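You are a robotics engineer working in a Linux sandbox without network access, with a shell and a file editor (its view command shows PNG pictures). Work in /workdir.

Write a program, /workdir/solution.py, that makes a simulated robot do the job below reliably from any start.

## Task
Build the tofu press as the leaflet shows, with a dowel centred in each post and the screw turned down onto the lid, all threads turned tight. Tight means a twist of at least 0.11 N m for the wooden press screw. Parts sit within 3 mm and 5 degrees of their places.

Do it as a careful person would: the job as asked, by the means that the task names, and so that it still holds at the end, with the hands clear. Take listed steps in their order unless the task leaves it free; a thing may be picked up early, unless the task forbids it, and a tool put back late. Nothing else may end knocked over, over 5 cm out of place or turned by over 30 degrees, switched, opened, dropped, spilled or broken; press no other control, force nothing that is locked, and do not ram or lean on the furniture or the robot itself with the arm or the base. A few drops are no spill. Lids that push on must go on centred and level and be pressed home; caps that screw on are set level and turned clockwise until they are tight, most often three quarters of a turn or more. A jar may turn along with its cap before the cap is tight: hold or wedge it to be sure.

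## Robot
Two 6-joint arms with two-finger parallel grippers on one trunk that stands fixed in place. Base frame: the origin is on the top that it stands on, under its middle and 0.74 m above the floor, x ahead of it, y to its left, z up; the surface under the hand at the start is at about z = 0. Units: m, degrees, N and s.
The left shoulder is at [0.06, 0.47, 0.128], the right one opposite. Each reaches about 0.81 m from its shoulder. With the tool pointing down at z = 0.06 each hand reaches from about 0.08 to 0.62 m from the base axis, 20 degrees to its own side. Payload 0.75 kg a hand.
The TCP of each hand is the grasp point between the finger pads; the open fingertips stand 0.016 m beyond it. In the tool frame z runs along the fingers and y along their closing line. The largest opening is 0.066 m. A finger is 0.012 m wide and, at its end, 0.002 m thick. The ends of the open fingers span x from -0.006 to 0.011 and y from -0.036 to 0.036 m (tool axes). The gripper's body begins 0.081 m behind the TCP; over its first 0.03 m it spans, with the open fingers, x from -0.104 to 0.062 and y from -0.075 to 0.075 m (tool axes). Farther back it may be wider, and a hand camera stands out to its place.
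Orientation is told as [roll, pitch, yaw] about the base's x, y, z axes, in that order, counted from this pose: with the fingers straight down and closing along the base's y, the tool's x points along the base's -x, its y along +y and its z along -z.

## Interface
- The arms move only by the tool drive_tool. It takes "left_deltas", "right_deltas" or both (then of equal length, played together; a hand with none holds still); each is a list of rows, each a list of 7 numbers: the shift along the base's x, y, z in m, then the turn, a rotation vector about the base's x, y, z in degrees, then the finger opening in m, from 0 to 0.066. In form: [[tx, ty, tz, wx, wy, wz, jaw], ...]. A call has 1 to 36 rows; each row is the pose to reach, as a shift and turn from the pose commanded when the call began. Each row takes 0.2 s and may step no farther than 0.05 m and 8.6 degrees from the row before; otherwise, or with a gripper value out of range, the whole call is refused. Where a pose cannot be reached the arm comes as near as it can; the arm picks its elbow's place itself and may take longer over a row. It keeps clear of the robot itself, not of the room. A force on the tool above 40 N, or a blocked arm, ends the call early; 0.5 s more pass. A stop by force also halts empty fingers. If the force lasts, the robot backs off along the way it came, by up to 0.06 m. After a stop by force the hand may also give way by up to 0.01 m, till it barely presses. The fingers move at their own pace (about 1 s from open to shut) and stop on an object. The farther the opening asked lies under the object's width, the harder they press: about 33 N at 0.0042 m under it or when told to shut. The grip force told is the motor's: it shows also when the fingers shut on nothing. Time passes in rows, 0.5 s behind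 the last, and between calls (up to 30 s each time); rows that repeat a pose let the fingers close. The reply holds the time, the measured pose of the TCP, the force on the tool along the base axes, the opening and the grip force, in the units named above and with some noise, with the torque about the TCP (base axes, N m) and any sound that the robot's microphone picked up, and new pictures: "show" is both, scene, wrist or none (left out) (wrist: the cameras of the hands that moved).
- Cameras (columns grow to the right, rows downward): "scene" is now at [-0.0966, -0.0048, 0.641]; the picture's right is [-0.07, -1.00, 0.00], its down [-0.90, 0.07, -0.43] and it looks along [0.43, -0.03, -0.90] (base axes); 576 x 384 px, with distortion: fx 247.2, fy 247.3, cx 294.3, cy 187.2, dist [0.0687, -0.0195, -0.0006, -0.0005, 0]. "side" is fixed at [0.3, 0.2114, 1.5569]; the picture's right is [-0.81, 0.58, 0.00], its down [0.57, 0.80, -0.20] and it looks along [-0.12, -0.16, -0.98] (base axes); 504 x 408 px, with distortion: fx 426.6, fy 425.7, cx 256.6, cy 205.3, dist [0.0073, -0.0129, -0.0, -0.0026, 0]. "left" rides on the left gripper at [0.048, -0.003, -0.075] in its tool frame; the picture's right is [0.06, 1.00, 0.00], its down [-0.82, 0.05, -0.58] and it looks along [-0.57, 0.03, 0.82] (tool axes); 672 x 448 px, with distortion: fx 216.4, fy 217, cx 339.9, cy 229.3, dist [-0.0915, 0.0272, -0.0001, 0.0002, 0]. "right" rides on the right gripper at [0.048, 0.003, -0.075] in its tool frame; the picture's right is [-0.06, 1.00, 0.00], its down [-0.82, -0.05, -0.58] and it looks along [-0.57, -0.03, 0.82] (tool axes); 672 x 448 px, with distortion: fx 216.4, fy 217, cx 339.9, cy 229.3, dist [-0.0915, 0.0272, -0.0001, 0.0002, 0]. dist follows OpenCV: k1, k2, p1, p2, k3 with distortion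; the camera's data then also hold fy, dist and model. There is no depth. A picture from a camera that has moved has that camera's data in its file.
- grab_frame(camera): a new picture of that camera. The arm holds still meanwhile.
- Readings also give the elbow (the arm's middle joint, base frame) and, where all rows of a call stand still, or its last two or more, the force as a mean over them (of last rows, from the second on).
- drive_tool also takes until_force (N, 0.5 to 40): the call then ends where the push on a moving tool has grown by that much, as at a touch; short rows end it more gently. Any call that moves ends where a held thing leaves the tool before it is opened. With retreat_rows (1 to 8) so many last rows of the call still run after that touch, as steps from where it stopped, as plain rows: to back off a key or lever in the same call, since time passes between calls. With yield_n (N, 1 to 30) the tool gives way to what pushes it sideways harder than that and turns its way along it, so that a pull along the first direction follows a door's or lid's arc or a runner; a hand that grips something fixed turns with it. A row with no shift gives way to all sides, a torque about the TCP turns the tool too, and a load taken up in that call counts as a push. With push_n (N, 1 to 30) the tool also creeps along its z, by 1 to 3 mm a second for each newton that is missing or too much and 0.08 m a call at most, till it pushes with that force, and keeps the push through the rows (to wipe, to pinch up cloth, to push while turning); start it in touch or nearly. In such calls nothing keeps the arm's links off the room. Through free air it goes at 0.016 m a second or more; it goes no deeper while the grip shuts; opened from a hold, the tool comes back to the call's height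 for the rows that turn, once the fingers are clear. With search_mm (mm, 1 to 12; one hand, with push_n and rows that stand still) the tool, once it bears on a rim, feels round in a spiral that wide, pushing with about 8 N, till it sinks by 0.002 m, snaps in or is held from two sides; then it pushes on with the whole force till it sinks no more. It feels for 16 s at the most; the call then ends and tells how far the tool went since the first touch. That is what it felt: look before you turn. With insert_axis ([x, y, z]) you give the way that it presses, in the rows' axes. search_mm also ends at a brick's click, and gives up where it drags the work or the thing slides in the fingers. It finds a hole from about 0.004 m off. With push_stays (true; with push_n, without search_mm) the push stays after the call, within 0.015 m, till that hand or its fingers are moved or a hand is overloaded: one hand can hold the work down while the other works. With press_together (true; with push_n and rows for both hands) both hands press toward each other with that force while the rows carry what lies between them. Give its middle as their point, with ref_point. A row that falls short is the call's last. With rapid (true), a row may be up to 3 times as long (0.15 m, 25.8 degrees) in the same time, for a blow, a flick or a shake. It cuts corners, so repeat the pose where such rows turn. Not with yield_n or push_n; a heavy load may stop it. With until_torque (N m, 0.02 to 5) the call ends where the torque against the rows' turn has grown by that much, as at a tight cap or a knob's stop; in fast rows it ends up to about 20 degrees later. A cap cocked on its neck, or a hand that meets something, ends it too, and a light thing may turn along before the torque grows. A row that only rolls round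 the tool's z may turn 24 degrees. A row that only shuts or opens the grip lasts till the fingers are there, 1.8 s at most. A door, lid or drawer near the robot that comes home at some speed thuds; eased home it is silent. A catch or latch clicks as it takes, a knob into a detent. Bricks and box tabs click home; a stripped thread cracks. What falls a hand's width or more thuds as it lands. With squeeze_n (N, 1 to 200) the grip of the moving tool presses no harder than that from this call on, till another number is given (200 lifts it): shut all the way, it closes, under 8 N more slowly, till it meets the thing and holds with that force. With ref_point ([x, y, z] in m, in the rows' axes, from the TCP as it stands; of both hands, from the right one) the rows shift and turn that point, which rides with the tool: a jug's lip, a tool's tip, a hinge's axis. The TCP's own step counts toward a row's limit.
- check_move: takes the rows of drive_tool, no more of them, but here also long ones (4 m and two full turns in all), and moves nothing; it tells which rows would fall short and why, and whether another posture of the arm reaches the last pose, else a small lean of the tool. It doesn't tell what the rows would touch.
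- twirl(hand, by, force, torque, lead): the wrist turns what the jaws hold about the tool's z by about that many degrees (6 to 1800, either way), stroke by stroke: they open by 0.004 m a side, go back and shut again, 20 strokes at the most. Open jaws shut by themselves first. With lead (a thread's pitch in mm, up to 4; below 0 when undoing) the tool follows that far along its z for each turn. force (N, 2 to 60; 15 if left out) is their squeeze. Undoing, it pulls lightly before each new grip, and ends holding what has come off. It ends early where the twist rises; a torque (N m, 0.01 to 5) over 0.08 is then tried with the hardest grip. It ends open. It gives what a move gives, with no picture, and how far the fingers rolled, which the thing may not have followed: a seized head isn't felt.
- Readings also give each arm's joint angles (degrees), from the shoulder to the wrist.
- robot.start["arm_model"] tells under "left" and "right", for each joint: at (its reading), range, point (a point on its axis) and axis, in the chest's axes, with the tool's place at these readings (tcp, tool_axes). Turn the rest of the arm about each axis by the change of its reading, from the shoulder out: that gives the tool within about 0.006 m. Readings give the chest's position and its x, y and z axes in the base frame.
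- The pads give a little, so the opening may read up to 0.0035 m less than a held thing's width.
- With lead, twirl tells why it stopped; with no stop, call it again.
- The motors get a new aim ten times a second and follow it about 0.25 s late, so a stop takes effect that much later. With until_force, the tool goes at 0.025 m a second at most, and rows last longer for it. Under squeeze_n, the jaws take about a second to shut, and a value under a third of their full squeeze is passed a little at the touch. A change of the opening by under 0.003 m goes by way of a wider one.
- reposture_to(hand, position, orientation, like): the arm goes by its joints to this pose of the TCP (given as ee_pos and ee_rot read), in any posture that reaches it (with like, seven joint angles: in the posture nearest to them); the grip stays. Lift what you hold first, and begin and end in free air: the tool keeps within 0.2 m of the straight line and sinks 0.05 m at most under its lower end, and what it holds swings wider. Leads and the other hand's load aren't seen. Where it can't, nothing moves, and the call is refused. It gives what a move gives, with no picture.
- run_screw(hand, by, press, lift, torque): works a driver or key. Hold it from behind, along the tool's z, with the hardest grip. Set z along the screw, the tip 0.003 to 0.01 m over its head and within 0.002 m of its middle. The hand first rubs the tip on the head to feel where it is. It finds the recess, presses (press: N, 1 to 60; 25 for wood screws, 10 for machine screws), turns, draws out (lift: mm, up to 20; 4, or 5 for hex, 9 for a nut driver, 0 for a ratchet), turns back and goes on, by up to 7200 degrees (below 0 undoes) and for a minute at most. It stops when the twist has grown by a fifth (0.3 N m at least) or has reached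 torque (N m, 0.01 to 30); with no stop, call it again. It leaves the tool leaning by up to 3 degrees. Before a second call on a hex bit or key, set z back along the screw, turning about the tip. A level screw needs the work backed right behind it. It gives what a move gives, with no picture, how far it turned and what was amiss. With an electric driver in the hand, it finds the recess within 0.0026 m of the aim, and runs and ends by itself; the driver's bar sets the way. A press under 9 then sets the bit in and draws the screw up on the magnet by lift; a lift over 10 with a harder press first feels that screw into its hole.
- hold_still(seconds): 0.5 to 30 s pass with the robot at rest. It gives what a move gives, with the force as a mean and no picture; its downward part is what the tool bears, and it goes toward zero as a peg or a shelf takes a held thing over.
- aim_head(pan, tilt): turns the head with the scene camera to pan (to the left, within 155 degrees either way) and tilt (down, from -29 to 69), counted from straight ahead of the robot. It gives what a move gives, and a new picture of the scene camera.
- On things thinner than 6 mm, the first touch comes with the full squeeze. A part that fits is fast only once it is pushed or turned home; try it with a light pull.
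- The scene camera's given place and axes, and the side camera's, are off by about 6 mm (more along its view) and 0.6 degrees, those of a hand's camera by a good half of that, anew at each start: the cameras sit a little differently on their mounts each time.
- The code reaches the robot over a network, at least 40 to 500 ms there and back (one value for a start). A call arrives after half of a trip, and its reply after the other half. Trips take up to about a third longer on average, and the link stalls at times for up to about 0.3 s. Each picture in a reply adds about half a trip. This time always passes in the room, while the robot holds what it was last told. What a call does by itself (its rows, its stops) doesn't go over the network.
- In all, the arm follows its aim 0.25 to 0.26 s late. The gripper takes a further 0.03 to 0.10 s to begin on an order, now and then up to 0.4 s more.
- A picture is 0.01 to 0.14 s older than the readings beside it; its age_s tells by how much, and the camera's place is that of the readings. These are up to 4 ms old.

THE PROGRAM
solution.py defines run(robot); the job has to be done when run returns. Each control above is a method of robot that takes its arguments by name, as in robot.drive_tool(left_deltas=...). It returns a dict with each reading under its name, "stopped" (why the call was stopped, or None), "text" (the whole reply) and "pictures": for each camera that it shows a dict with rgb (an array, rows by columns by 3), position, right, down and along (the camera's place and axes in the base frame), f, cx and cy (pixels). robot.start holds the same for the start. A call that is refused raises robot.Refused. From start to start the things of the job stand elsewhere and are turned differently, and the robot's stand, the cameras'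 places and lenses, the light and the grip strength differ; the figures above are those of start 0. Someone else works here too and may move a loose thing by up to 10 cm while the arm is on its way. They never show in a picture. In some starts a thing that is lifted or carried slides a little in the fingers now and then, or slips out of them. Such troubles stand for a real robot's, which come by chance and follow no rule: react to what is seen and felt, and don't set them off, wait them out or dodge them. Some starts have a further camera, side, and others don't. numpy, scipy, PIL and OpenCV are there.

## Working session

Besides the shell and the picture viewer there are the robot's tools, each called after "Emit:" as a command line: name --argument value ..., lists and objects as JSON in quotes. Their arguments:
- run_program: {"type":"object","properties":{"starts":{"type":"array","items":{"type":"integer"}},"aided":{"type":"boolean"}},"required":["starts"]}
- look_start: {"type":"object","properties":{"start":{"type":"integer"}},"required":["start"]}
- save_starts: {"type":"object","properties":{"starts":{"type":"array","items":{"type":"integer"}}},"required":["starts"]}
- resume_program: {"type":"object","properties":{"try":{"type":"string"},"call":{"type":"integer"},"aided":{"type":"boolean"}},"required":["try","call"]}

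Start 0 reads:
time_s: 0.0
left_ee_pos: [0.319, 0.1521, 0.2829]
left_ee_rot: [0.7, 0.6, -0.2]
left_contact_force: [0.5, 0.4, -0.1]
left_wrist_torque: [0.04, -0.01, -0.03]
left_gripper_width: 0.0661
left_finger_force: 0.1
left_joint angles: [50.8, 12.4, 0.0, 63.2, 0.0, 105.3, 50.6]
left_elbow: [0.1358, 0.376, 0.4081]
right_ee_pos: [0.3426, -0.0854, 0.231]
right_ee_rot: [-0.8, 0.6, 0.2]
right_contact_force: [-0.4, -0.7, -0.1]
right_wrist_torque: [0.02, 0.02, -0.02]
right_gripper_width: 0.0661
right_finger_force: 0.2
right_joint angles: [53.7, 26.4, 0.0, 51.9, 0.1, 102.6, 53.4]
right_elbow: [0.1696, -0.3175, 0.3709]
chest position: [-0.0002, -0.0001, 0.1281]
chest axes: [[1.0, 0.0, 0.0], [0.0, 1.0, 0.0], [0.0, 0.0, 1.0]]
head pan, tilt: [-4.2, 64.7]
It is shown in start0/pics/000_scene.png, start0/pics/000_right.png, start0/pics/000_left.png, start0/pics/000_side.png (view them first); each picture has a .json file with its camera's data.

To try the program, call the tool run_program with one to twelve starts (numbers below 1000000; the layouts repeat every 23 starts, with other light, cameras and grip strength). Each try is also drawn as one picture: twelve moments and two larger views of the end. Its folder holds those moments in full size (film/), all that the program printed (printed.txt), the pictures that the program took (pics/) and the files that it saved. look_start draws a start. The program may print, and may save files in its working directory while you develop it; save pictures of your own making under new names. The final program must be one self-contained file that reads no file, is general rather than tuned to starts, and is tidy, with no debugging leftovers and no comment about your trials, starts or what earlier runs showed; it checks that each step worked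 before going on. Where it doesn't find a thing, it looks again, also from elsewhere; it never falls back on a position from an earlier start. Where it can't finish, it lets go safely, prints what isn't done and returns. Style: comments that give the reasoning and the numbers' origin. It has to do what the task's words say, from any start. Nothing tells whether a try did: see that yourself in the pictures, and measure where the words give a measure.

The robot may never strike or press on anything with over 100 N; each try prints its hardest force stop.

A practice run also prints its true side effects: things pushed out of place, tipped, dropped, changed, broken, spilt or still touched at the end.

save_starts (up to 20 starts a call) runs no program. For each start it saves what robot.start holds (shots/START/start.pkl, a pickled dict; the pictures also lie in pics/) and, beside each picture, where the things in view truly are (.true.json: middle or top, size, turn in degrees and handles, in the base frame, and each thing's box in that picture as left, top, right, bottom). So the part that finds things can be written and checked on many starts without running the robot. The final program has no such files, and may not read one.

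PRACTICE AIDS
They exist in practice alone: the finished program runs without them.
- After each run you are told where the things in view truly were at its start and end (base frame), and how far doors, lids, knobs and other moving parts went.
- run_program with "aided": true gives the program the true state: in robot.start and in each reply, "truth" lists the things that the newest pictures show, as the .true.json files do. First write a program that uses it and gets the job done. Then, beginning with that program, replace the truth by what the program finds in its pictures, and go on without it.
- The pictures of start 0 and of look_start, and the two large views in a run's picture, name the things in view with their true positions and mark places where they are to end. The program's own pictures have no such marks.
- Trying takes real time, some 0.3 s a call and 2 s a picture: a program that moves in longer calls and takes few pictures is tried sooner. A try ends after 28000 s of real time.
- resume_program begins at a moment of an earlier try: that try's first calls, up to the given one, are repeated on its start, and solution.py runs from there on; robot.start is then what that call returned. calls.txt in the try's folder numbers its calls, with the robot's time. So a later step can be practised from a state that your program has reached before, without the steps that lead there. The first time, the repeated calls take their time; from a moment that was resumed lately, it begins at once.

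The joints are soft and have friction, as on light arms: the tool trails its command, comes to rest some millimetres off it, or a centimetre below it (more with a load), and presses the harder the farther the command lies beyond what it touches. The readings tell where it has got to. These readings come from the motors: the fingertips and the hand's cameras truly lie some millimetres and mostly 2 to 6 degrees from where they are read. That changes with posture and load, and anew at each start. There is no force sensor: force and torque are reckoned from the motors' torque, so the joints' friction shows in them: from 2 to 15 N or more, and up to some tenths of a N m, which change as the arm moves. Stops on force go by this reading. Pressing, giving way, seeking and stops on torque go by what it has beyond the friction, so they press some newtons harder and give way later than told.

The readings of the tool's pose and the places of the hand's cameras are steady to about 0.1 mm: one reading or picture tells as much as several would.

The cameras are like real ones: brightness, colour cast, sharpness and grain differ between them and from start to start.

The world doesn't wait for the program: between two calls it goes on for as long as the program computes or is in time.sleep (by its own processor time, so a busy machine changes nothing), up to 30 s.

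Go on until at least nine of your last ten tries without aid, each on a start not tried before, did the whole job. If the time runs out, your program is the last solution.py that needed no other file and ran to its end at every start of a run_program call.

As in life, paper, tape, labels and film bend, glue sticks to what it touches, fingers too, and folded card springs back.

```bash
cd /workdir; ls -laR . | head -60; nproc; free -g; python3 -c "import cv2, scipy, numpy, sys; print(cv2.__version__, scipy.__version__, numpy.__version__, sys.version)"
```

```text
.:
total 16
drwxr-xr-x  4 agent agent 4096 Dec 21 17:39 .
drwxr-xr-x 22 root  root  4096 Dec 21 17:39 ..
drwxr-xr-x  2 agent agent 4096 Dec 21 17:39 pics
drwxr-xr-x  3 agent agent 4096 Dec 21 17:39 start0

./pics:
total 8
drwxr-xr-x 2 agent agent 4096 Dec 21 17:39 .
drwxr-xr-x 4 agent agent 4096 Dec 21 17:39 ..

./start0:
total 12
drwxr-xr-x 3 agent agent 4096 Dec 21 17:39 .
drwxr-xr-x 4 agent agent 4096 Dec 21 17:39 ..
drwxr-xr-x 2 agent agent 4096 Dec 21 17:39 pics

./start0/pics:
total 1376
drwxr-xr-x 2 agent agent   4096 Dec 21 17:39 .
drwxr-xr-x 3 agent agent   4096 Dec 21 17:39 ..
-rw-r--r-- 1 agent agent    275 Jan  1  1970 000_left.json
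-rw-r--r-- 1 agent agent 375942 Jan  1  1970 000_left.png
-rw-r--r-- 1 agent agent    278 Jan  1  1970 000_right.json
-rw-r--r-- 1 agent agent 372640 Jan  1  1970 000_right.png
-rw-r--r-- 1 agent agent    278 Jan  1  1970 000_scene.json
-rw-r--r-- 1 agent agent 330991 Jan  1  1970 000_scene.png
-rw-r--r-- 1 agent agent    271 Jan  1  1970 000_side.json
-rw-r--r-- 1 agent agent 300657 Jan  1  1970 000_side.png
2
               total        used        free      shared  buff/cache   available
Mem:               3           0           3           0           0           3
Swap:              0           0           0
4.12.0 1.16.1 2.3.5 3.13.15 (main, Aug  5 2026, 12:25:43) [GCC 15.3.0]
```

View /workdir/start0/pics/000_scene.png

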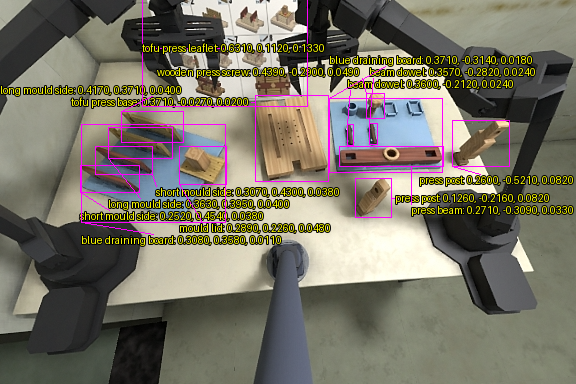

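View /workdir/start0/pics/000_right.png

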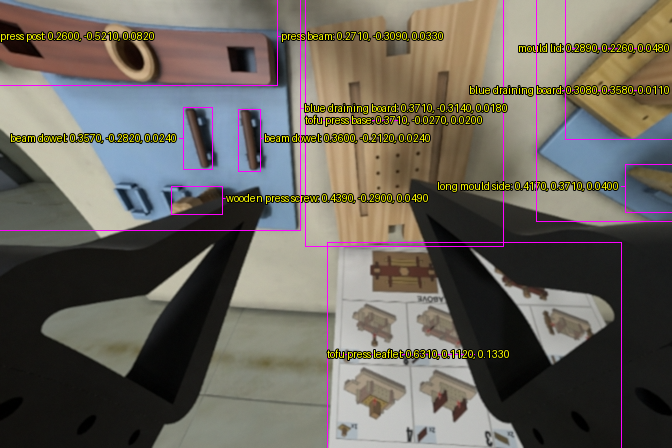

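View /workdir/start0/pics/000_left.png

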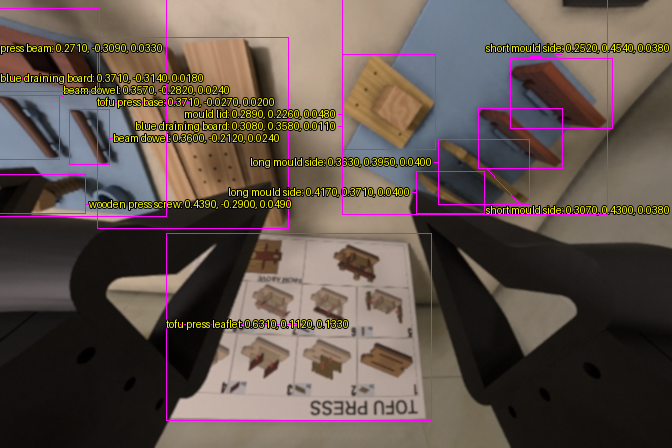

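View /workdir/start0/pics/000_side.png

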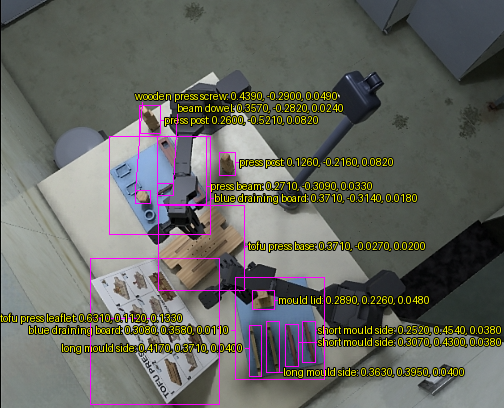

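Emit:
save_starts --starts '[0,1,2,3,4,5,6,7,8,9,10,11,12,13,14,15,16,17,18,19]'

```text
shots/0: start.pkl, pics/000_scene.true.json, pics/000_right.true.json, pics/000_left.true.json, pics/000_side.true.json
shots/1: start.pkl, pics/000_scene.true.json, pics/000_right.true.json, pics/000_left.true.json, pics/000_side.true.json
shots/2: start.pkl, pics/000_scene.true.json, pics/000_right.true.json, pics/000_left.true.json, pics/000_side.true.json
shots/3: start.pkl, pics/000_scene.true.json, pics/000_right.true.json, pics/000_left.true.json, pics/000_side.true.json
shots/4: start.pkl, pics/000_scene.true.json, pics/000_right.true.json, pics/000_left.true.json, pics/000_side.true.json
shots/5: start.pkl, pics/000_scene.true.json, pics/000_right.true.json, pics/000_left.true.json, pics/000_side.true.json
shots/6: start.pkl, pics/000_scene.true.json, pics/000_right.true.json, pics/000_left.true.json, pics/000_side.true.json
shots/7: start.pkl, pics/000_scene.true.json, pics/000_right.true.json, pics/000_left.true.json, pics/000_side.true.json
shots/8: start.pkl, pics/000_scene.true.json, pics/000_right.true.json, pics/000_left.true.json, pics/000_side.true.json
shots/9: start.pkl, pics/000_scene.true.json, pics/000_right.true.json, pics/000_left.true.json, pics/000_side.true.json
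shots/10: start.pkl, pics/000_scene.true.json, pics/000_right.true.json, pics/000_left.true.json, pics/000_side.true.json
shots/11: start.pkl, pics/000_scene.true.json, pics/000_right.true.json, pics/000_left.true.json, pics/000_side.true.json
shots/12: start.pkl, pics/000_scene.true.json, pics/000_right.true.json, pics/000_left.true.json, pics/000_side.true.json
shots/13: start.pkl, pics/000_scene.true.json, pics/000_right.true.json, pics/000_left.true.json, pics/000_side.true.json
shots/14: start.pkl, pics/000_scene.true.json, pics/000_right.true.json, pics/000_left.true.json, pics/000_side.true.json
shots/15: start.pkl, pics/000_scene.true.json, pics/000_right.true.json, pics/000_left.true.json, pics/000_side.true.json
shots/16: start.pkl, pics/000_scene.true.json, pics/000_right.true.json, pics/000_left.true.json, pics/000_side.true.json
shots/17: start.pkl, pics/000_scene.true.json, pics/000_right.true.json, pics/000_left.true.json, pics/000_side.true.json
shots/18: start.pkl, pics/000_scene.true.json, pics/000_right.true.json, pics/000_left.true.json, pics/000_side.true.json
shots/19: start.pkl, pics/000_scene.true.json, pics/000_right.true.json, pics/000_left.true.json, pics/000_side.true.json
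```

```bash
cd /workdir; cat start0/pics/*.json; ls -R shots | head -40; cat shots/0/pics/*scene*.true.json; pip list 2>/dev/null
```

```text
{"position": [0.2718, 0.1483, 0.359], "right": [-0.0566, 0.9984, 0.0132], "down": [0.822, 0.0391, 0.5682], "along": [0.5667, 0.0429, -0.8228], "f": 216.4, "cx": 339.9, "cy": 229.3, "fy": 217.0, "dist": [-0.0915, 0.0272, -0.0001, 0.0002, 0], "model": "radial", "age_s": 0.052}{"position": [0.2956, -0.0811, 0.306], "right": [0.0555, 0.9983, -0.0132], "down": [0.8222, -0.0381, 0.568], "along": [0.5665, -0.0424, -0.8229], "f": 216.4, "cx": 339.9, "cy": 229.3, "fy": 217.0, "dist": [-0.0915, 0.0272, -0.0001, 0.0002, 0], "model": "radial", "age_s": 0.019}{"position": [-0.0966, -0.0048, 0.641], "right": [-0.0741, -0.9973, 0.0], "down": [-0.9017, 0.067, -0.4272], "along": [0.426, -0.0316, -0.9042], "f": 247.2, "cx": 294.3, "cy": 187.2, "fy": 247.3, "dist": [0.0687, -0.0195, -0.0006, -0.0005, 0], "model": "radial", "age_s": 0.026}{"position": [0.3, 0.2114, 1.5569], "right": [-0.8135, 0.5816, 0.0], "down": [0.5701, 0.7974, -0.198], "along": [-0.1152, -0.1611, -0.9802], "f": 426.6, "cx": 256.6, "cy": 205.3, "fy": 425.7, "dist": [0.0073, -0.0129, -0.0, -0.0026, 0], "model": "radial", "age_s": 0.042}shots:
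0
1
10
11
12
13
14
15
16
17
18
19
2
3
4
5
6
7
8
9

shots/0:
pics
start.pkl

shots/0/pics:
000_left.json
000_left.png
000_left.true.json
000_right.json
000_right.png
000_right.true.json
000_scene.json
000_scene.png
000_scene.true.json
000_side.json
000_side.png
000_side.true.json

{"time_s": 0.0, "things": [{"name": "tofu press base", "centre": [0.371, -0.027, 0.02], "size": [0.26, 0.17, 0.04], "yaw": 7.0, "tilt": 0, "foot_top_z": [0.0, 0.04], "box": [255, 95, 328, 181]}, {"name": "long mould side", "centre": [0.417, 0.371, 0.04], "size": [0.16, 0.01, 0.06], "yaw": -114.0, "tilt": 0, "foot_top_z": [0.01, 0.07], "box": [121, 111, 183, 142]}, {"name": "short mould side", "centre": [0.307, 0.43, 0.038], "size": [0.13, 0.01, 0.055], "yaw": -114.0, "tilt": 0, "foot_top_z": [0.01, 0.065], "box": [95, 146, 152, 174]}, {"name": "press post", "centre": [0.26, -0.521, 0.082], "size": [0.026, 0.04, 0.164], "yaw": 94.0, "tilt": 0, "foot_top_z": [0.0, 0.164], "box": [452, 120, 509, 166]}, {"name": "beam dowel", "centre": [0.36, -0.212, 0.024], "size": [0.012, 0.074, 0.012], "yaw": -92.0, "tilt": 10, "foot_top_z": [0.017, 0.031], "box": [347, 124, 353, 145]}, {"name": "long mould side", "centre": [0.363, 0.395, 0.04], "size": [0.16, 0.01, 0.06], "yaw": -114.0, "tilt": 0, "foot_top_z": [0.01, 0.07], "box": [108, 127, 172, 158]}, {"name": "short mould side", "centre": [0.252, 0.454, 0.038], "size": [0.13, 0.01, 0.055], "yaw": -114.0, "tilt": 0, "foot_top_z": [0.01, 0.065], "box": [80, 165, 139, 192]}, {"name": "press post", "centre": [0.126, -0.216, 0.082], "size": [0.026, 0.04, 0.164], "yaw": 21.0, "tilt": 0, "foot_top_z": [0.0, 0.164], "box": [355, 178, 391, 217]}, {"name": "beam dowel", "centre": [0.357, -0.282, 0.024], "size": [0.012, 0.074, 0.012], "yaw": -92.0, "tilt": 10, "foot_top_z":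 [0.017, 0.031], "box": [369, 123, 377, 144]}, {"name": "mould lid", "centre": [0.289, 0.226, 0.048], "size": [0.107, 0.077, 0.075], "yaw": -116.0, "tilt": 0, "foot_top_z": [0.01, 0.085], "box": [179, 146, 226, 184]}, {"name": "press beam", "centre": [0.271, -0.309, 0.033], "size": [0.28, 0.044, 0.03], "yaw": -92.0, "tilt": 0, "foot_top_z": [0.018, 0.048], "box": [339, 146, 443, 166]}, {"name": "wooden press screw", "centre": [0.439, -0.29, 0.049], "size": [0.044, 0.044, 0.078], "yaw": 90.0, "tilt": 0, "foot_top_z": [0.01, 0.088], "box": [366, 93, 384, 118]}, {"name": "blue draining board", "centre": [0.371, -0.314, 0.018], "size": [0.3, 0.26, 0.036], "yaw": -92.0, "tilt": 0, "foot_top_z": [0.0, 0.036], "box": [329, 98, 442, 172]}, {"name": "blue draining board", "centre": [0.308, 0.358, 0.011], "size": [0.3, 0.26, 0.022], "yaw": -114.0, "tilt": 0, "foot_top_z": [0.0, 0.022], "box": [81, 124, 225, 222]}, {"name": "tofu press leaflet", "centre": [0.631, 0.112, 0.133], "size": [0.42, 0.193, 0.265], "yaw": -90.0, "tilt": 0, "foot_top_z": [0.0, 0.265], "box": [142, -15, 307, 106]}]}
```

Emit:
save_starts --starts '[20,21,22,23,24,25,26,27,28,29,30,31,32,33,34,35,36,37,38,39]'

```text
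shots/20: start.pkl, pics/000_scene.true.json, pics/000_right.true.json, pics/000_left.true.json, pics/000_side.true.json
shots/21: start.pkl, pics/000_scene.true.json, pics/000_right.true.json, pics/000_left.true.json, pics/000_side.true.json
shots/22: start.pkl, pics/000_scene.true.json, pics/000_right.true.json, pics/000_left.true.json, pics/000_side.true.json
shots/23: start.pkl, pics/000_scene.true.json, pics/000_right.true.json, pics/000_left.true.json, pics/000_side.true.json
shots/24: start.pkl, pics/000_scene.true.json, pics/000_right.true.json, pics/000_left.true.json, pics/000_side.true.json
shots/25: start.pkl, pics/000_scene.true.json, pics/000_right.true.json, pics/000_left.true.json, pics/000_side.true.json
shots/26: start.pkl, pics/000_scene.true.json, pics/000_right.true.json, pics/000_left.true.json, pics/000_side.true.json
shots/27: start.pkl, pics/000_scene.true.json, pics/000_right.true.json, pics/000_left.true.json, pics/000_side.true.json
shots/28: start.pkl, pics/000_scene.true.json, pics/000_right.true.json, pics/000_left.true.json, pics/000_side.true.json
shots/29: start.pkl, pics/000_scene.true.json, pics/000_right.true.json, pics/000_left.true.json, pics/000_side.true.json
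shots/30: start.pkl, pics/000_scene.true.json, pics/000_right.true.json, pics/000_left.true.json, pics/000_side.true.json
shots/31: start.pkl, pics/000_scene.true.json, pics/000_right.true.json, pics/000_left.true.json, pics/000_side.true.json
shots/32: start.pkl, pics/000_scene.true.json, pics/000_right.true.json, pics/000_left.true.json, pics/000_side.true.json
shots/33: start.pkl, pics/000_scene.true.json, pics/000_right.true.json, pics/000_left.true.json, pics/000_side.true.json
shots/34: start.pkl, pics/000_scene.true.json, pics/000_right.true.json, pics/000_left.true.json, pics/000_side.true.json
shots/35: start.pkl, pics/000_scene.true.json, pics/000_right.true.json, pics/000_left.true.json, pics/000_side.true.json
shots/36: start.pkl, pics/000_scene.true.json, pics/000_right.true.json, pics/000_left.true.json, pics/000_side.true.json
shots/37: start.pkl, pics/000_scene.true.json, pics/000_right.true.json, pics/000_left.true.json, pics/000_side.true.json
shots/38: start.pkl, pics/000_scene.true.json, pics/000_right.true.json, pics/000_left.true.json, pics/000_side.true.json
shots/39: start.pkl, pics/000_scene.true.json, pics/000_right.true.json, pics/000_left.true.json, pics/000_side.true.json
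```

```bash
cd /workdir; python3 -c "
import pickle, json, numpy as np
s=pickle.load(open('shots/0/start.pkl','rb'))
for k,v in s.items():
    if k=='pictures':
        for c,p in v.items(): print(c,{a:(b.shape if hasattr(b,'shape') else b) for a,b in p.items()})
    else: print(k,':',v)
"
python3 - <<'E'
import importlib
for m in ['numba','sklearn','skimage','torch','matplotlib','mujoco','trimesh','cython']:
    try: importlib.import_module(m); print(m,'ok')
    except Exception as e: print(m,'no')
E
which gcc g++ cc
```

```text
stopped : None
text : time_s: 0.0
left_ee_pos: [0.319, 0.1521, 0.2829]
left_ee_rot: [0.7, 0.6, -0.2]
left_contact_force: [0.5, 0.4, -0.1]
left_wrist_torque: [0.04, -0.01, -0.03]
left_gripper_width: 0.0661
left_finger_force: 0.1
left_joint angles: [50.8, 12.4, 0.0, 63.2, 0.0, 105.3, 50.6]
left_elbow: [0.1358, 0.376, 0.4081]
right_ee_pos: [0.3426, -0.0854, 0.231]
right_ee_rot: [-0.8, 0.6, 0.2]
right_contact_force: [-0.4, -0.7, -0.1]
right_wrist_torque: [0.02, 0.02, -0.02]
right_gripper_width: 0.0661
right_finger_force: 0.2
right_joint angles: [53.7, 26.4, 0.0, 51.9, 0.1, 102.6, 53.4]
right_elbow: [0.1696, -0.3175, 0.3709]
chest position: [-0.0002, -0.0001, 0.1281]
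chest axes: [[1.0, 0.0, 0.0], [0.0, 1.0, 0.0], [0.0, 0.0, 1.0]]
head pan, tilt: [-4.2, 64.7]
time_s : 0.0
left_ee_pos : [0.319, 0.1521, 0.2829]
left_ee_rot : [0.7, 0.6, -0.2]
left_contact_force : [0.5, 0.4, -0.1]
left_wrist_torque : [0.04, -0.01, -0.03]
left_gripper_width : 0.0661
left_finger_force : 0.1
left_joint angles : [50.8, 12.4, 0.0, 63.2, 0.0, 105.3, 50.6]
left_elbow : [0.1358, 0.376, 0.4081]
right_ee_pos : [0.3426, -0.0854, 0.231]
right_ee_rot : [-0.8, 0.6, 0.2]
right_contact_force : [-0.4, -0.7, -0.1]
right_wrist_torque : [0.02, 0.02, -0.02]
right_gripper_width : 0.0661
right_finger_force : 0.2
right_joint angles : [53.7, 26.4, 0.0, 51.9, 0.1, 102.6, 53.4]
right_elbow : [0.1696, -0.3175, 0.3709]
chest position : [-0.0002, -0.0001, 0.1281]
chest axes : [[1.0, 0.0, 0.0], [0.0, 1.0, 0.0], [0.0, 0.0, 1.0]]
head pan, tilt : [-4.2, 64.7]
scene {'position': (3,), 'right': (3,), 'down': (3,), 'along': (3,), 'f': 247.2, 'cx': 294.3, 'cy': 187.2, 'fy': 247.3, 'dist': (5,), 'model': 'radial', 'age_s': 0.026, 'rgb': (384, 576, 3)}
right {'position': (3,), 'right': (3,), 'down': (3,), 'along': (3,), 'f': 216.4, 'cx': 339.9, 'cy': 229.3, 'fy': 217.0, 'dist': (5,), 'model': 'radial', 'age_s': 0.019, 'rgb': (448, 672, 3)}
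left {'position': (3,), 'right': (3,), 'down': (3,), 'along': (3,), 'f': 216.4, 'cx': 339.9, 'cy': 229.3, 'fy': 217.0, 'dist': (5,), 'model': 'radial', 'age_s': 0.052, 'rgb': (448, 672, 3)}
side {'position': (3,), 'right': (3,), 'down': (3,), 'along': (3,), 'f': 426.6, 'cx': 256.6, 'cy': 205.3, 'fy': 425.7, 'dist': (5,), 'model': 'radial', 'age_s': 0.042, 'rgb': (408, 504, 3)}
arm_model : {'left': {'at': [50.83, 12.39, 0.0, 63.24, 0.04, 105.3, 50.57], 'range': [[-175.0, 175.0], [-104.0, 70.0], [0.0, 0.0], [2.0, 178.0], [-175.0, 175.0], [-105.0, 126.0], [-175.0, 175.0]], 'point': [[0.06, 0.47, -0.048], [0.06, 0.47, 0.0], [0.06, 0.47, 0.0], [0.1374, 0.375, 0.2803], [0.2598, 0.2248, 0.3299], [0.321, 0.1497, 0.3547], [0.3199, 0.151, 0.25]], 'axis': [[0.0, 0.0, -1.0], [0.7752, 0.6317, 0.0], [0.0, 0.0, 0.0], [0.7752, 0.6317, 0.0], [-0.6119, 0.751, -0.2481], [0.7753, 0.6316, -0.0006], [0.0107, -0.0122, 0.9999]], 'slides': [False, False, False, False, False, False, False], 'tcp': [0.3189, 0.1521, 0.155], 'tool_axes': [[-0.9999, 0.0037, 0.01], [0.0039, 0.9999, 0.0122], [-0.0099, 0.0122, -0.9999]]}, 'right': {'at': [53.66, 26.44, 0.0, 51.91, 0.06, 102.64, 53.4], 'range': [[-175.0, 175.0], [-104.0, 70.0], [0.0, 0.0], [2.0, 178.0], [-175.0, 175.0], [-105.0, 126.0], [-175.0, 175.0]], 'point': [[0.06, -0.47, -0.048], [0.06, -0.47, 0.0], [0.06, -0.47, 0.0], [0.1708, -0.3194, 0.2421], [0.2868, -0.1617, 0.2825], [0.3449, -0.0828, 0.3027], [0.3437, -0.0842, 0.198]], 'axis': [[0.0, 0.0, 1.0], [-0.8055, 0.5926, 0.0], [0.0, 0.0, 0.0], [-0.8055, 0.5926, 0.0], [0.5804, 0.7889, 0.2019], [-0.8056, 0.5924, 0.001], [-0.0111, -0.0134, -0.9998]], 'slides': [False, False, False, False, False, False, False], 'tcp': [0.3427, -0.0854, 0.103], 'tool_axes': [[-0.9999, -0.0039, 0.0103], [-0.004, 0.9999, -0.0133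], [-0.0103, -0.0134, -0.9999]]}}
numba no
sklearn no
skimage no
torch no
matplotlib no
mujoco ok
trimesh no
cython nowhich: no gcc in (/usr/local/sbin:/usr/local/bin:/usr/sbin:/usr/bin:/sbin:/bin)
which: no g++ in (/usr/local/sbin:/usr/local/bin:/usr/sbin:/usr/bin:/sbin:/bin)
which: no cc in (/usr/local/sbin:/usr/local/bin:/usr/sbin:/usr/bin:/sbin:/bin)
```

```bash
cd /workdir; mkdir -p tmp; cat > tmp/mont.py <<'E'
import cv2, numpy as np, sys
def mont(files, cols, out, scale=1.0, labels=None):
    ims=[cv2.imread(f) if isinstance(f,str) else f for f in files]
    ims=[cv2.resize(i,None,fx=scale,fy=scale,interpolation=cv2.INTER_CUBIC if scale>1 else cv2.INTER_AREA) for i in ims]
    h=max(i.shape[0] for i in ims); w=max(i.shape[1] for i in ims)
    rows=(len(ims)+cols-1)//cols
    M=np.zeros((rows*h,cols*w,3),np.uint8)
    for k,i in enumerate(ims):
        if labels: cv2.putText(i,str(labels[k]),(5,18),0,0.6,(0,255,255),2)
        M[k//cols*h:k//cols*h+i.shape[0],k%cols*w:k%cols*w+i.shape[1]]=i
    cv2.imwrite(out,M)
E
python3 -c "
import sys; sys.path.insert(0,'tmp')
from mont import *
mont([f'shots/{i}/pics/000_scene.png' for i in range(12)],3,'tmp/a.png',labels=list(range(12)))
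mont([f'shots/{i}/pics/000_scene.png' for i in range(12,24)],3,'tmp/b.png',labels=list(range(12,24)))
"
python3 - <<'E'
import json,glob
for s in range(24):
    th={}
    for f in glob.glob(f'/workdir/shots/{s}/pics/*.true.json'):
        for t in json.load(open(f))['things']:
            th[(t['name'],tuple(t['centre']))]=t
    print('---',s, 'side' if glob.glob(f'/workdir/shots/{s}/pics/*side.png') else '')
    if s<3:
      for k in sorted(th):
        t=th[k]; print(t['name'],t['centre'],t['size'],t['yaw'],t['tilt'],{a:b for a,b in t.items() if a not in('name','centre','size','yaw','tilt','box')})
    else:
      print(' | '.join(f"{th[k]['name'].split()[-1]} {th[k]['centre'][0]:.2f},{th[k]['centre'][1]:.2f},{th[k]['yaw']:.0f}" for k in sorted(th) if th[k]['name'].split()[-1] in ('base','post','board','leaflet')))
E
```

```text
--- 0 side
beam dowel [0.357, -0.282, 0.024] [0.012, 0.074, 0.012] -92.0 10 {'foot_top_z': [0.017, 0.031]}
beam dowel [0.36, -0.212, 0.024] [0.012, 0.074, 0.012] -92.0 10 {'foot_top_z': [0.017, 0.031]}
blue draining board [0.308, 0.358, 0.011] [0.3, 0.26, 0.022] -114.0 0 {'foot_top_z': [0.0, 0.022]}
blue draining board [0.371, -0.314, 0.018] [0.3, 0.26, 0.036] -92.0 0 {'foot_top_z': [0.0, 0.036]}
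long mould side [0.363, 0.395, 0.04] [0.16, 0.01, 0.06] -114.0 0 {'foot_top_z': [0.01, 0.07]}
long mould side [0.417, 0.371, 0.04] [0.16, 0.01, 0.06] -114.0 0 {'foot_top_z': [0.01, 0.07]}
mould lid [0.289, 0.226, 0.048] [0.107, 0.077, 0.075] -116.0 0 {'foot_top_z': [0.01, 0.085]}
press beam [0.271, -0.309, 0.033] [0.28, 0.044, 0.03] -92.0 0 {'foot_top_z': [0.018, 0.048]}
press post [0.126, -0.216, 0.082] [0.026, 0.04, 0.164] 21.0 0 {'foot_top_z': [0.0, 0.164]}
press post [0.26, -0.521, 0.082] [0.026, 0.04, 0.164] 94.0 0 {'foot_top_z': [0.0, 0.164]}
short mould side [0.252, 0.454, 0.038] [0.13, 0.01, 0.055] -114.0 0 {'foot_top_z': [0.01, 0.065]}
short mould side [0.307, 0.43, 0.038] [0.13, 0.01, 0.055] -114.0 0 {'foot_top_z': [0.01, 0.065]}
tofu press base [0.371, -0.027, 0.02] [0.26, 0.17, 0.04] 7.0 0 {'foot_top_z': [0.0, 0.04]}
tofu press leaflet [0.631, 0.112, 0.133] [0.42, 0.193, 0.265] -90.0 0 {'foot_top_z': [0.0, 0.265]}
wooden press screw [0.439, -0.29, 0.049] [0.044, 0.044, 0.078] 90.0 0 {'foot_top_z': [0.01, 0.088]}
--- 1 side
beam dowel [0.329, -0.309, 0.024] [0.012, 0.074, 0.012] -97.0 10 {'foot_top_z': [0.017, 0.031]}
beam dowel [0.338, -0.24, 0.024] [0.012, 0.074, 0.012] -97.0 10 {'foot_top_z': [0.017, 0.031]}
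blue draining board [0.34, -0.342, 0.018] [0.3, 0.26, 0.036] -97.0 0 {'foot_top_z': [0.0, 0.036]}
blue draining board [0.381, 0.377, 0.011] [0.3, 0.26, 0.022] -89.0 0 {'foot_top_z': [0.0, 0.022]}
long mould side [0.415, 0.432, 0.04] [0.16, 0.01, 0.06] -89.0 0 {'foot_top_z': [0.01, 0.07]}
long mould side [0.475, 0.433, 0.04] [0.16, 0.01, 0.06] -89.0 0 {'foot_top_z': [0.01, 0.07]}
mould lid [0.166, 0.327, 0.038] [0.107, 0.077, 0.075] 50.0 0 {'foot_top_z': [0.0, 0.075]}
press beam [0.218, -0.379, 0.033] [0.28, 0.044, 0.03] -92.0 0 {'foot_top_z': [0.018, 0.048]}
press post [0.293, -0.412, 0.092] [0.026, 0.04, 0.164] -38.0 0 {'foot_top_z': [0.01, 0.174]}
press post [0.552, -0.248, 0.082] [0.026, 0.04, 0.164] -127.0 0 {'foot_top_z': [0.0, 0.164]}
short mould side [0.29, 0.441, 0.038] [0.13, 0.01, 0.055] -89.0 0 {'foot_top_z': [0.01, 0.065]}
short mould side [0.35, 0.442, 0.038] [0.13, 0.01, 0.055] -89.0 0 {'foot_top_z': [0.01, 0.065]}
tofu press base [0.359, 0.014, 0.02] [0.26, 0.17, 0.04] 119.0 0 {'foot_top_z': [0.0, 0.04]}
tofu press leaflet [0.625, 0.015, 0.133] [0.42, 0.193, 0.265] -90.0 0 {'foot_top_z': [0.0, 0.265]}
wooden press screw [0.54, -0.411, 0.039] [0.044, 0.044, 0.078] 32.0 0 {'foot_top_z': [0.0, 0.078]}
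--- 2 side
beam dowel [0.354, -0.209, 0.024] [0.012, 0.074, 0.012] -88.0 10 {'foot_top_z': [0.017, 0.031]}
beam dowel [0.356, -0.279, 0.024] [0.012, 0.074, 0.012] -88.0 10 {'foot_top_z': [0.017, 0.031]}
blue draining board [0.329, 0.406, 0.011] [0.3, 0.26, 0.022] -79.0 0 {'foot_top_z': [0.0, 0.022]}
blue draining board [0.372, -0.309, 0.018] [0.3, 0.26, 0.036] -88.0 0 {'foot_top_z': [0.0, 0.036]}
long mould side [0.353, 0.466, 0.04] [0.16, 0.01, 0.06] -79.0 0 {'foot_top_z': [0.01, 0.07]}
long mould side [0.412, 0.477, 0.04] [0.16, 0.01, 0.06] -79.0 0 {'foot_top_z': [0.01, 0.07]}
mould lid [0.098, 0.148, 0.038] [0.107, 0.077, 0.075] -15.0 0 {'foot_top_z': [0.0, 0.075]}
press beam [0.193, -0.072, 0.021] [0.28, 0.044, 0.03] 104.0 6 {'foot_top_z': [0.0, 0.041]}
press post [0.115, -0.255, 0.082] [0.026, 0.04, 0.164] -155.0 0 {'foot_top_z': [0.0, 0.164]}
press post [0.324, -0.532, 0.082] [0.026, 0.04, 0.164] -121.0 0 {'foot_top_z': [0.0, 0.164]}
short mould side [0.229, 0.453, 0.038] [0.13, 0.01, 0.055] -79.0 0 {'foot_top_z': [0.01, 0.065]}
short mould side [0.288, 0.464, 0.038] [0.13, 0.01, 0.055] -79.0 0 {'foot_top_z': [0.01, 0.065]}
tofu press base [0.389, 0.017, 0.02] [0.26, 0.17, 0.04] 79.0 0 {'foot_top_z': [0.0, 0.04]}
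tofu press leaflet [0.625, -0.017, 0.133] [0.42, 0.193, 0.265] -89.0 0 {'foot_top_z': [0.0, 0.265]}
wooden press screw [0.396, -0.339, 0.049] [0.044, 0.044, 0.078] -170.0 0 {'foot_top_z': [0.01, 0.088]}
--- 3 side
board 0.35,0.38,-90 | board 0.37,-0.35,-89 | post 0.34,-0.42,104 | post 0.35,-0.36,12 | base 0.20,-0.03,5 | leaflet 0.63,0.05,-91
--- 4 side
board 0.32,-0.30,-94 | board 0.36,0.38,-93 | post 0.33,-0.38,-155 | post 0.60,-0.24,125 | base 0.31,0.05,-157 | leaflet 0.61,0.03,-89
--- 5 side
board 0.33,-0.33,-91 | board 0.35,0.37,-94 | post 0.42,-0.11,178 | post 0.62,-0.38,-16 | base 0.36,0.03,87 | leaflet 0.59,-0.02,-91
--- 6 side
board 0.31,0.39,-107 | board 0.35,-0.33,-90 | post 0.58,-0.41,-179 | post 0.60,-0.31,149 | base 0.41,0.03,-95 | leaflet 0.62,-0.02,-88
--- 7 side
board 0.31,-0.29,-84 | board 0.35,0.39,-81 | post 0.35,-0.32,-177 | post 0.53,-0.39,20 | base 0.34,0.04,158 | leaflet 0.62,0.03,-89
--- 8 side
board 0.35,-0.34,-91 | board 0.35,0.37,-89 | post 0.47,-0.20,9 | post 0.51,-0.46,-20 | base 0.36,0.09,170 | leaflet 0.62,0.00,-88
--- 9 side
board 0.36,-0.31,-91 | board 0.37,0.34,-86 | post 0.07,-0.16,-38 | post 0.62,-0.20,90 | base 0.26,0.01,-100
--- 10 side
board 0.30,0.42,-88 | board 0.30,-0.28,-90 | post 0.41,-0.25,-126 | post 0.43,-0.35,-36 | base 0.29,0.03,12 | leaflet 0.57,-0.01,-94
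--- 11 side
board 0.27,-0.30,-89 | board 0.36,0.38,-94 | post 0.34,-0.27,120 | post 0.57,-0.33,61 | base 0.38,0.01,-89 | leaflet 0.63,0.05,-91
--- 12 side
board 0.32,0.41,-81 | board 0.35,-0.33,-90 | post 0.14,-0.17,159 | post 0.35,-0.44,69 | base 0.21,0.06,104 | leaflet 0.60,0.04,-90
--- 13 side
board 0.34,0.40,-88 | board 0.34,-0.37,-96 | post 0.53,-0.28,-92 | post 0.60,-0.32,-56 | base 0.31,0.03,149 | leaflet 0.63,-0.02,-92
--- 14 side
board 0.32,0.43,-97 | board 0.35,-0.28,-90 | post 0.31,-0.42,-16 | post 0.36,-0.09,-128 | base 0.20,0.08,-96
--- 15 side
board 0.29,0.40,-100 | board 0.35,-0.37,-87 | post 0.60,-0.35,-110 | post 0.63,-0.43,-108 | base 0.40,0.04,99 | leaflet 0.63,0.03,-91
--- 16 side
board 0.33,0.41,-87 | board 0.35,-0.33,-90 | post 0.37,-0.44,-130 | post 0.54,-0.37,-66 | base 0.29,0.03,-64 | leaflet 0.62,0.03,-89
--- 17 side
board 0.30,0.43,-90 | board 0.31,-0.27,-85 | post 0.32,-0.33,-84 | post 0.38,-0.34,-81 | base 0.22,0.07,147 | leaflet 0.57,0.06,-91
--- 18 side
board 0.32,0.39,-89 | board 0.37,-0.33,-92 | post 0.34,-0.47,59 | post 0.44,-0.31,151 | base 0.30,0.04,-82 | leaflet 0.60,0.11,-94
--- 19 side
board 0.28,0.44,-90 | board 0.31,-0.29,-93 | post 0.23,-0.40,174 | post 0.33,-0.43,157 | base 0.33,0.04,6 | leaflet 0.58,0.06,-90
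--- 20 side
board 0.36,0.35,-93 | board 0.43,-0.39,-100 | post 0.44,-0.47,-36 | post 0.44,-0.40,-75 | base 0.40,-0.01,-77 | leaflet 0.63,0.04,-91
--- 21 side
board 0.36,0.39,-97 | board 0.37,-0.34,-87 | post 0.17,-0.28,50 | post 0.37,-0.36,38 | base 0.22,-0.04,180 | leaflet 0.62,0.01,-90
--- 22 side
board 0.26,-0.25,-79 | board 0.32,0.41,-90 | post 0.25,-0.30,89 | post 0.35,-0.50,169 | base 0.30,0.08,-84 | leaflet 0.55,-0.04,-95
--- 23 side
board 0.31,0.36,-114 | board 0.37,-0.31,-92 | post 0.13,-0.22,21 | post 0.26,-0.52,94 | base 0.37,-0.03,7 | leaflet 0.63,0.11,-90
```

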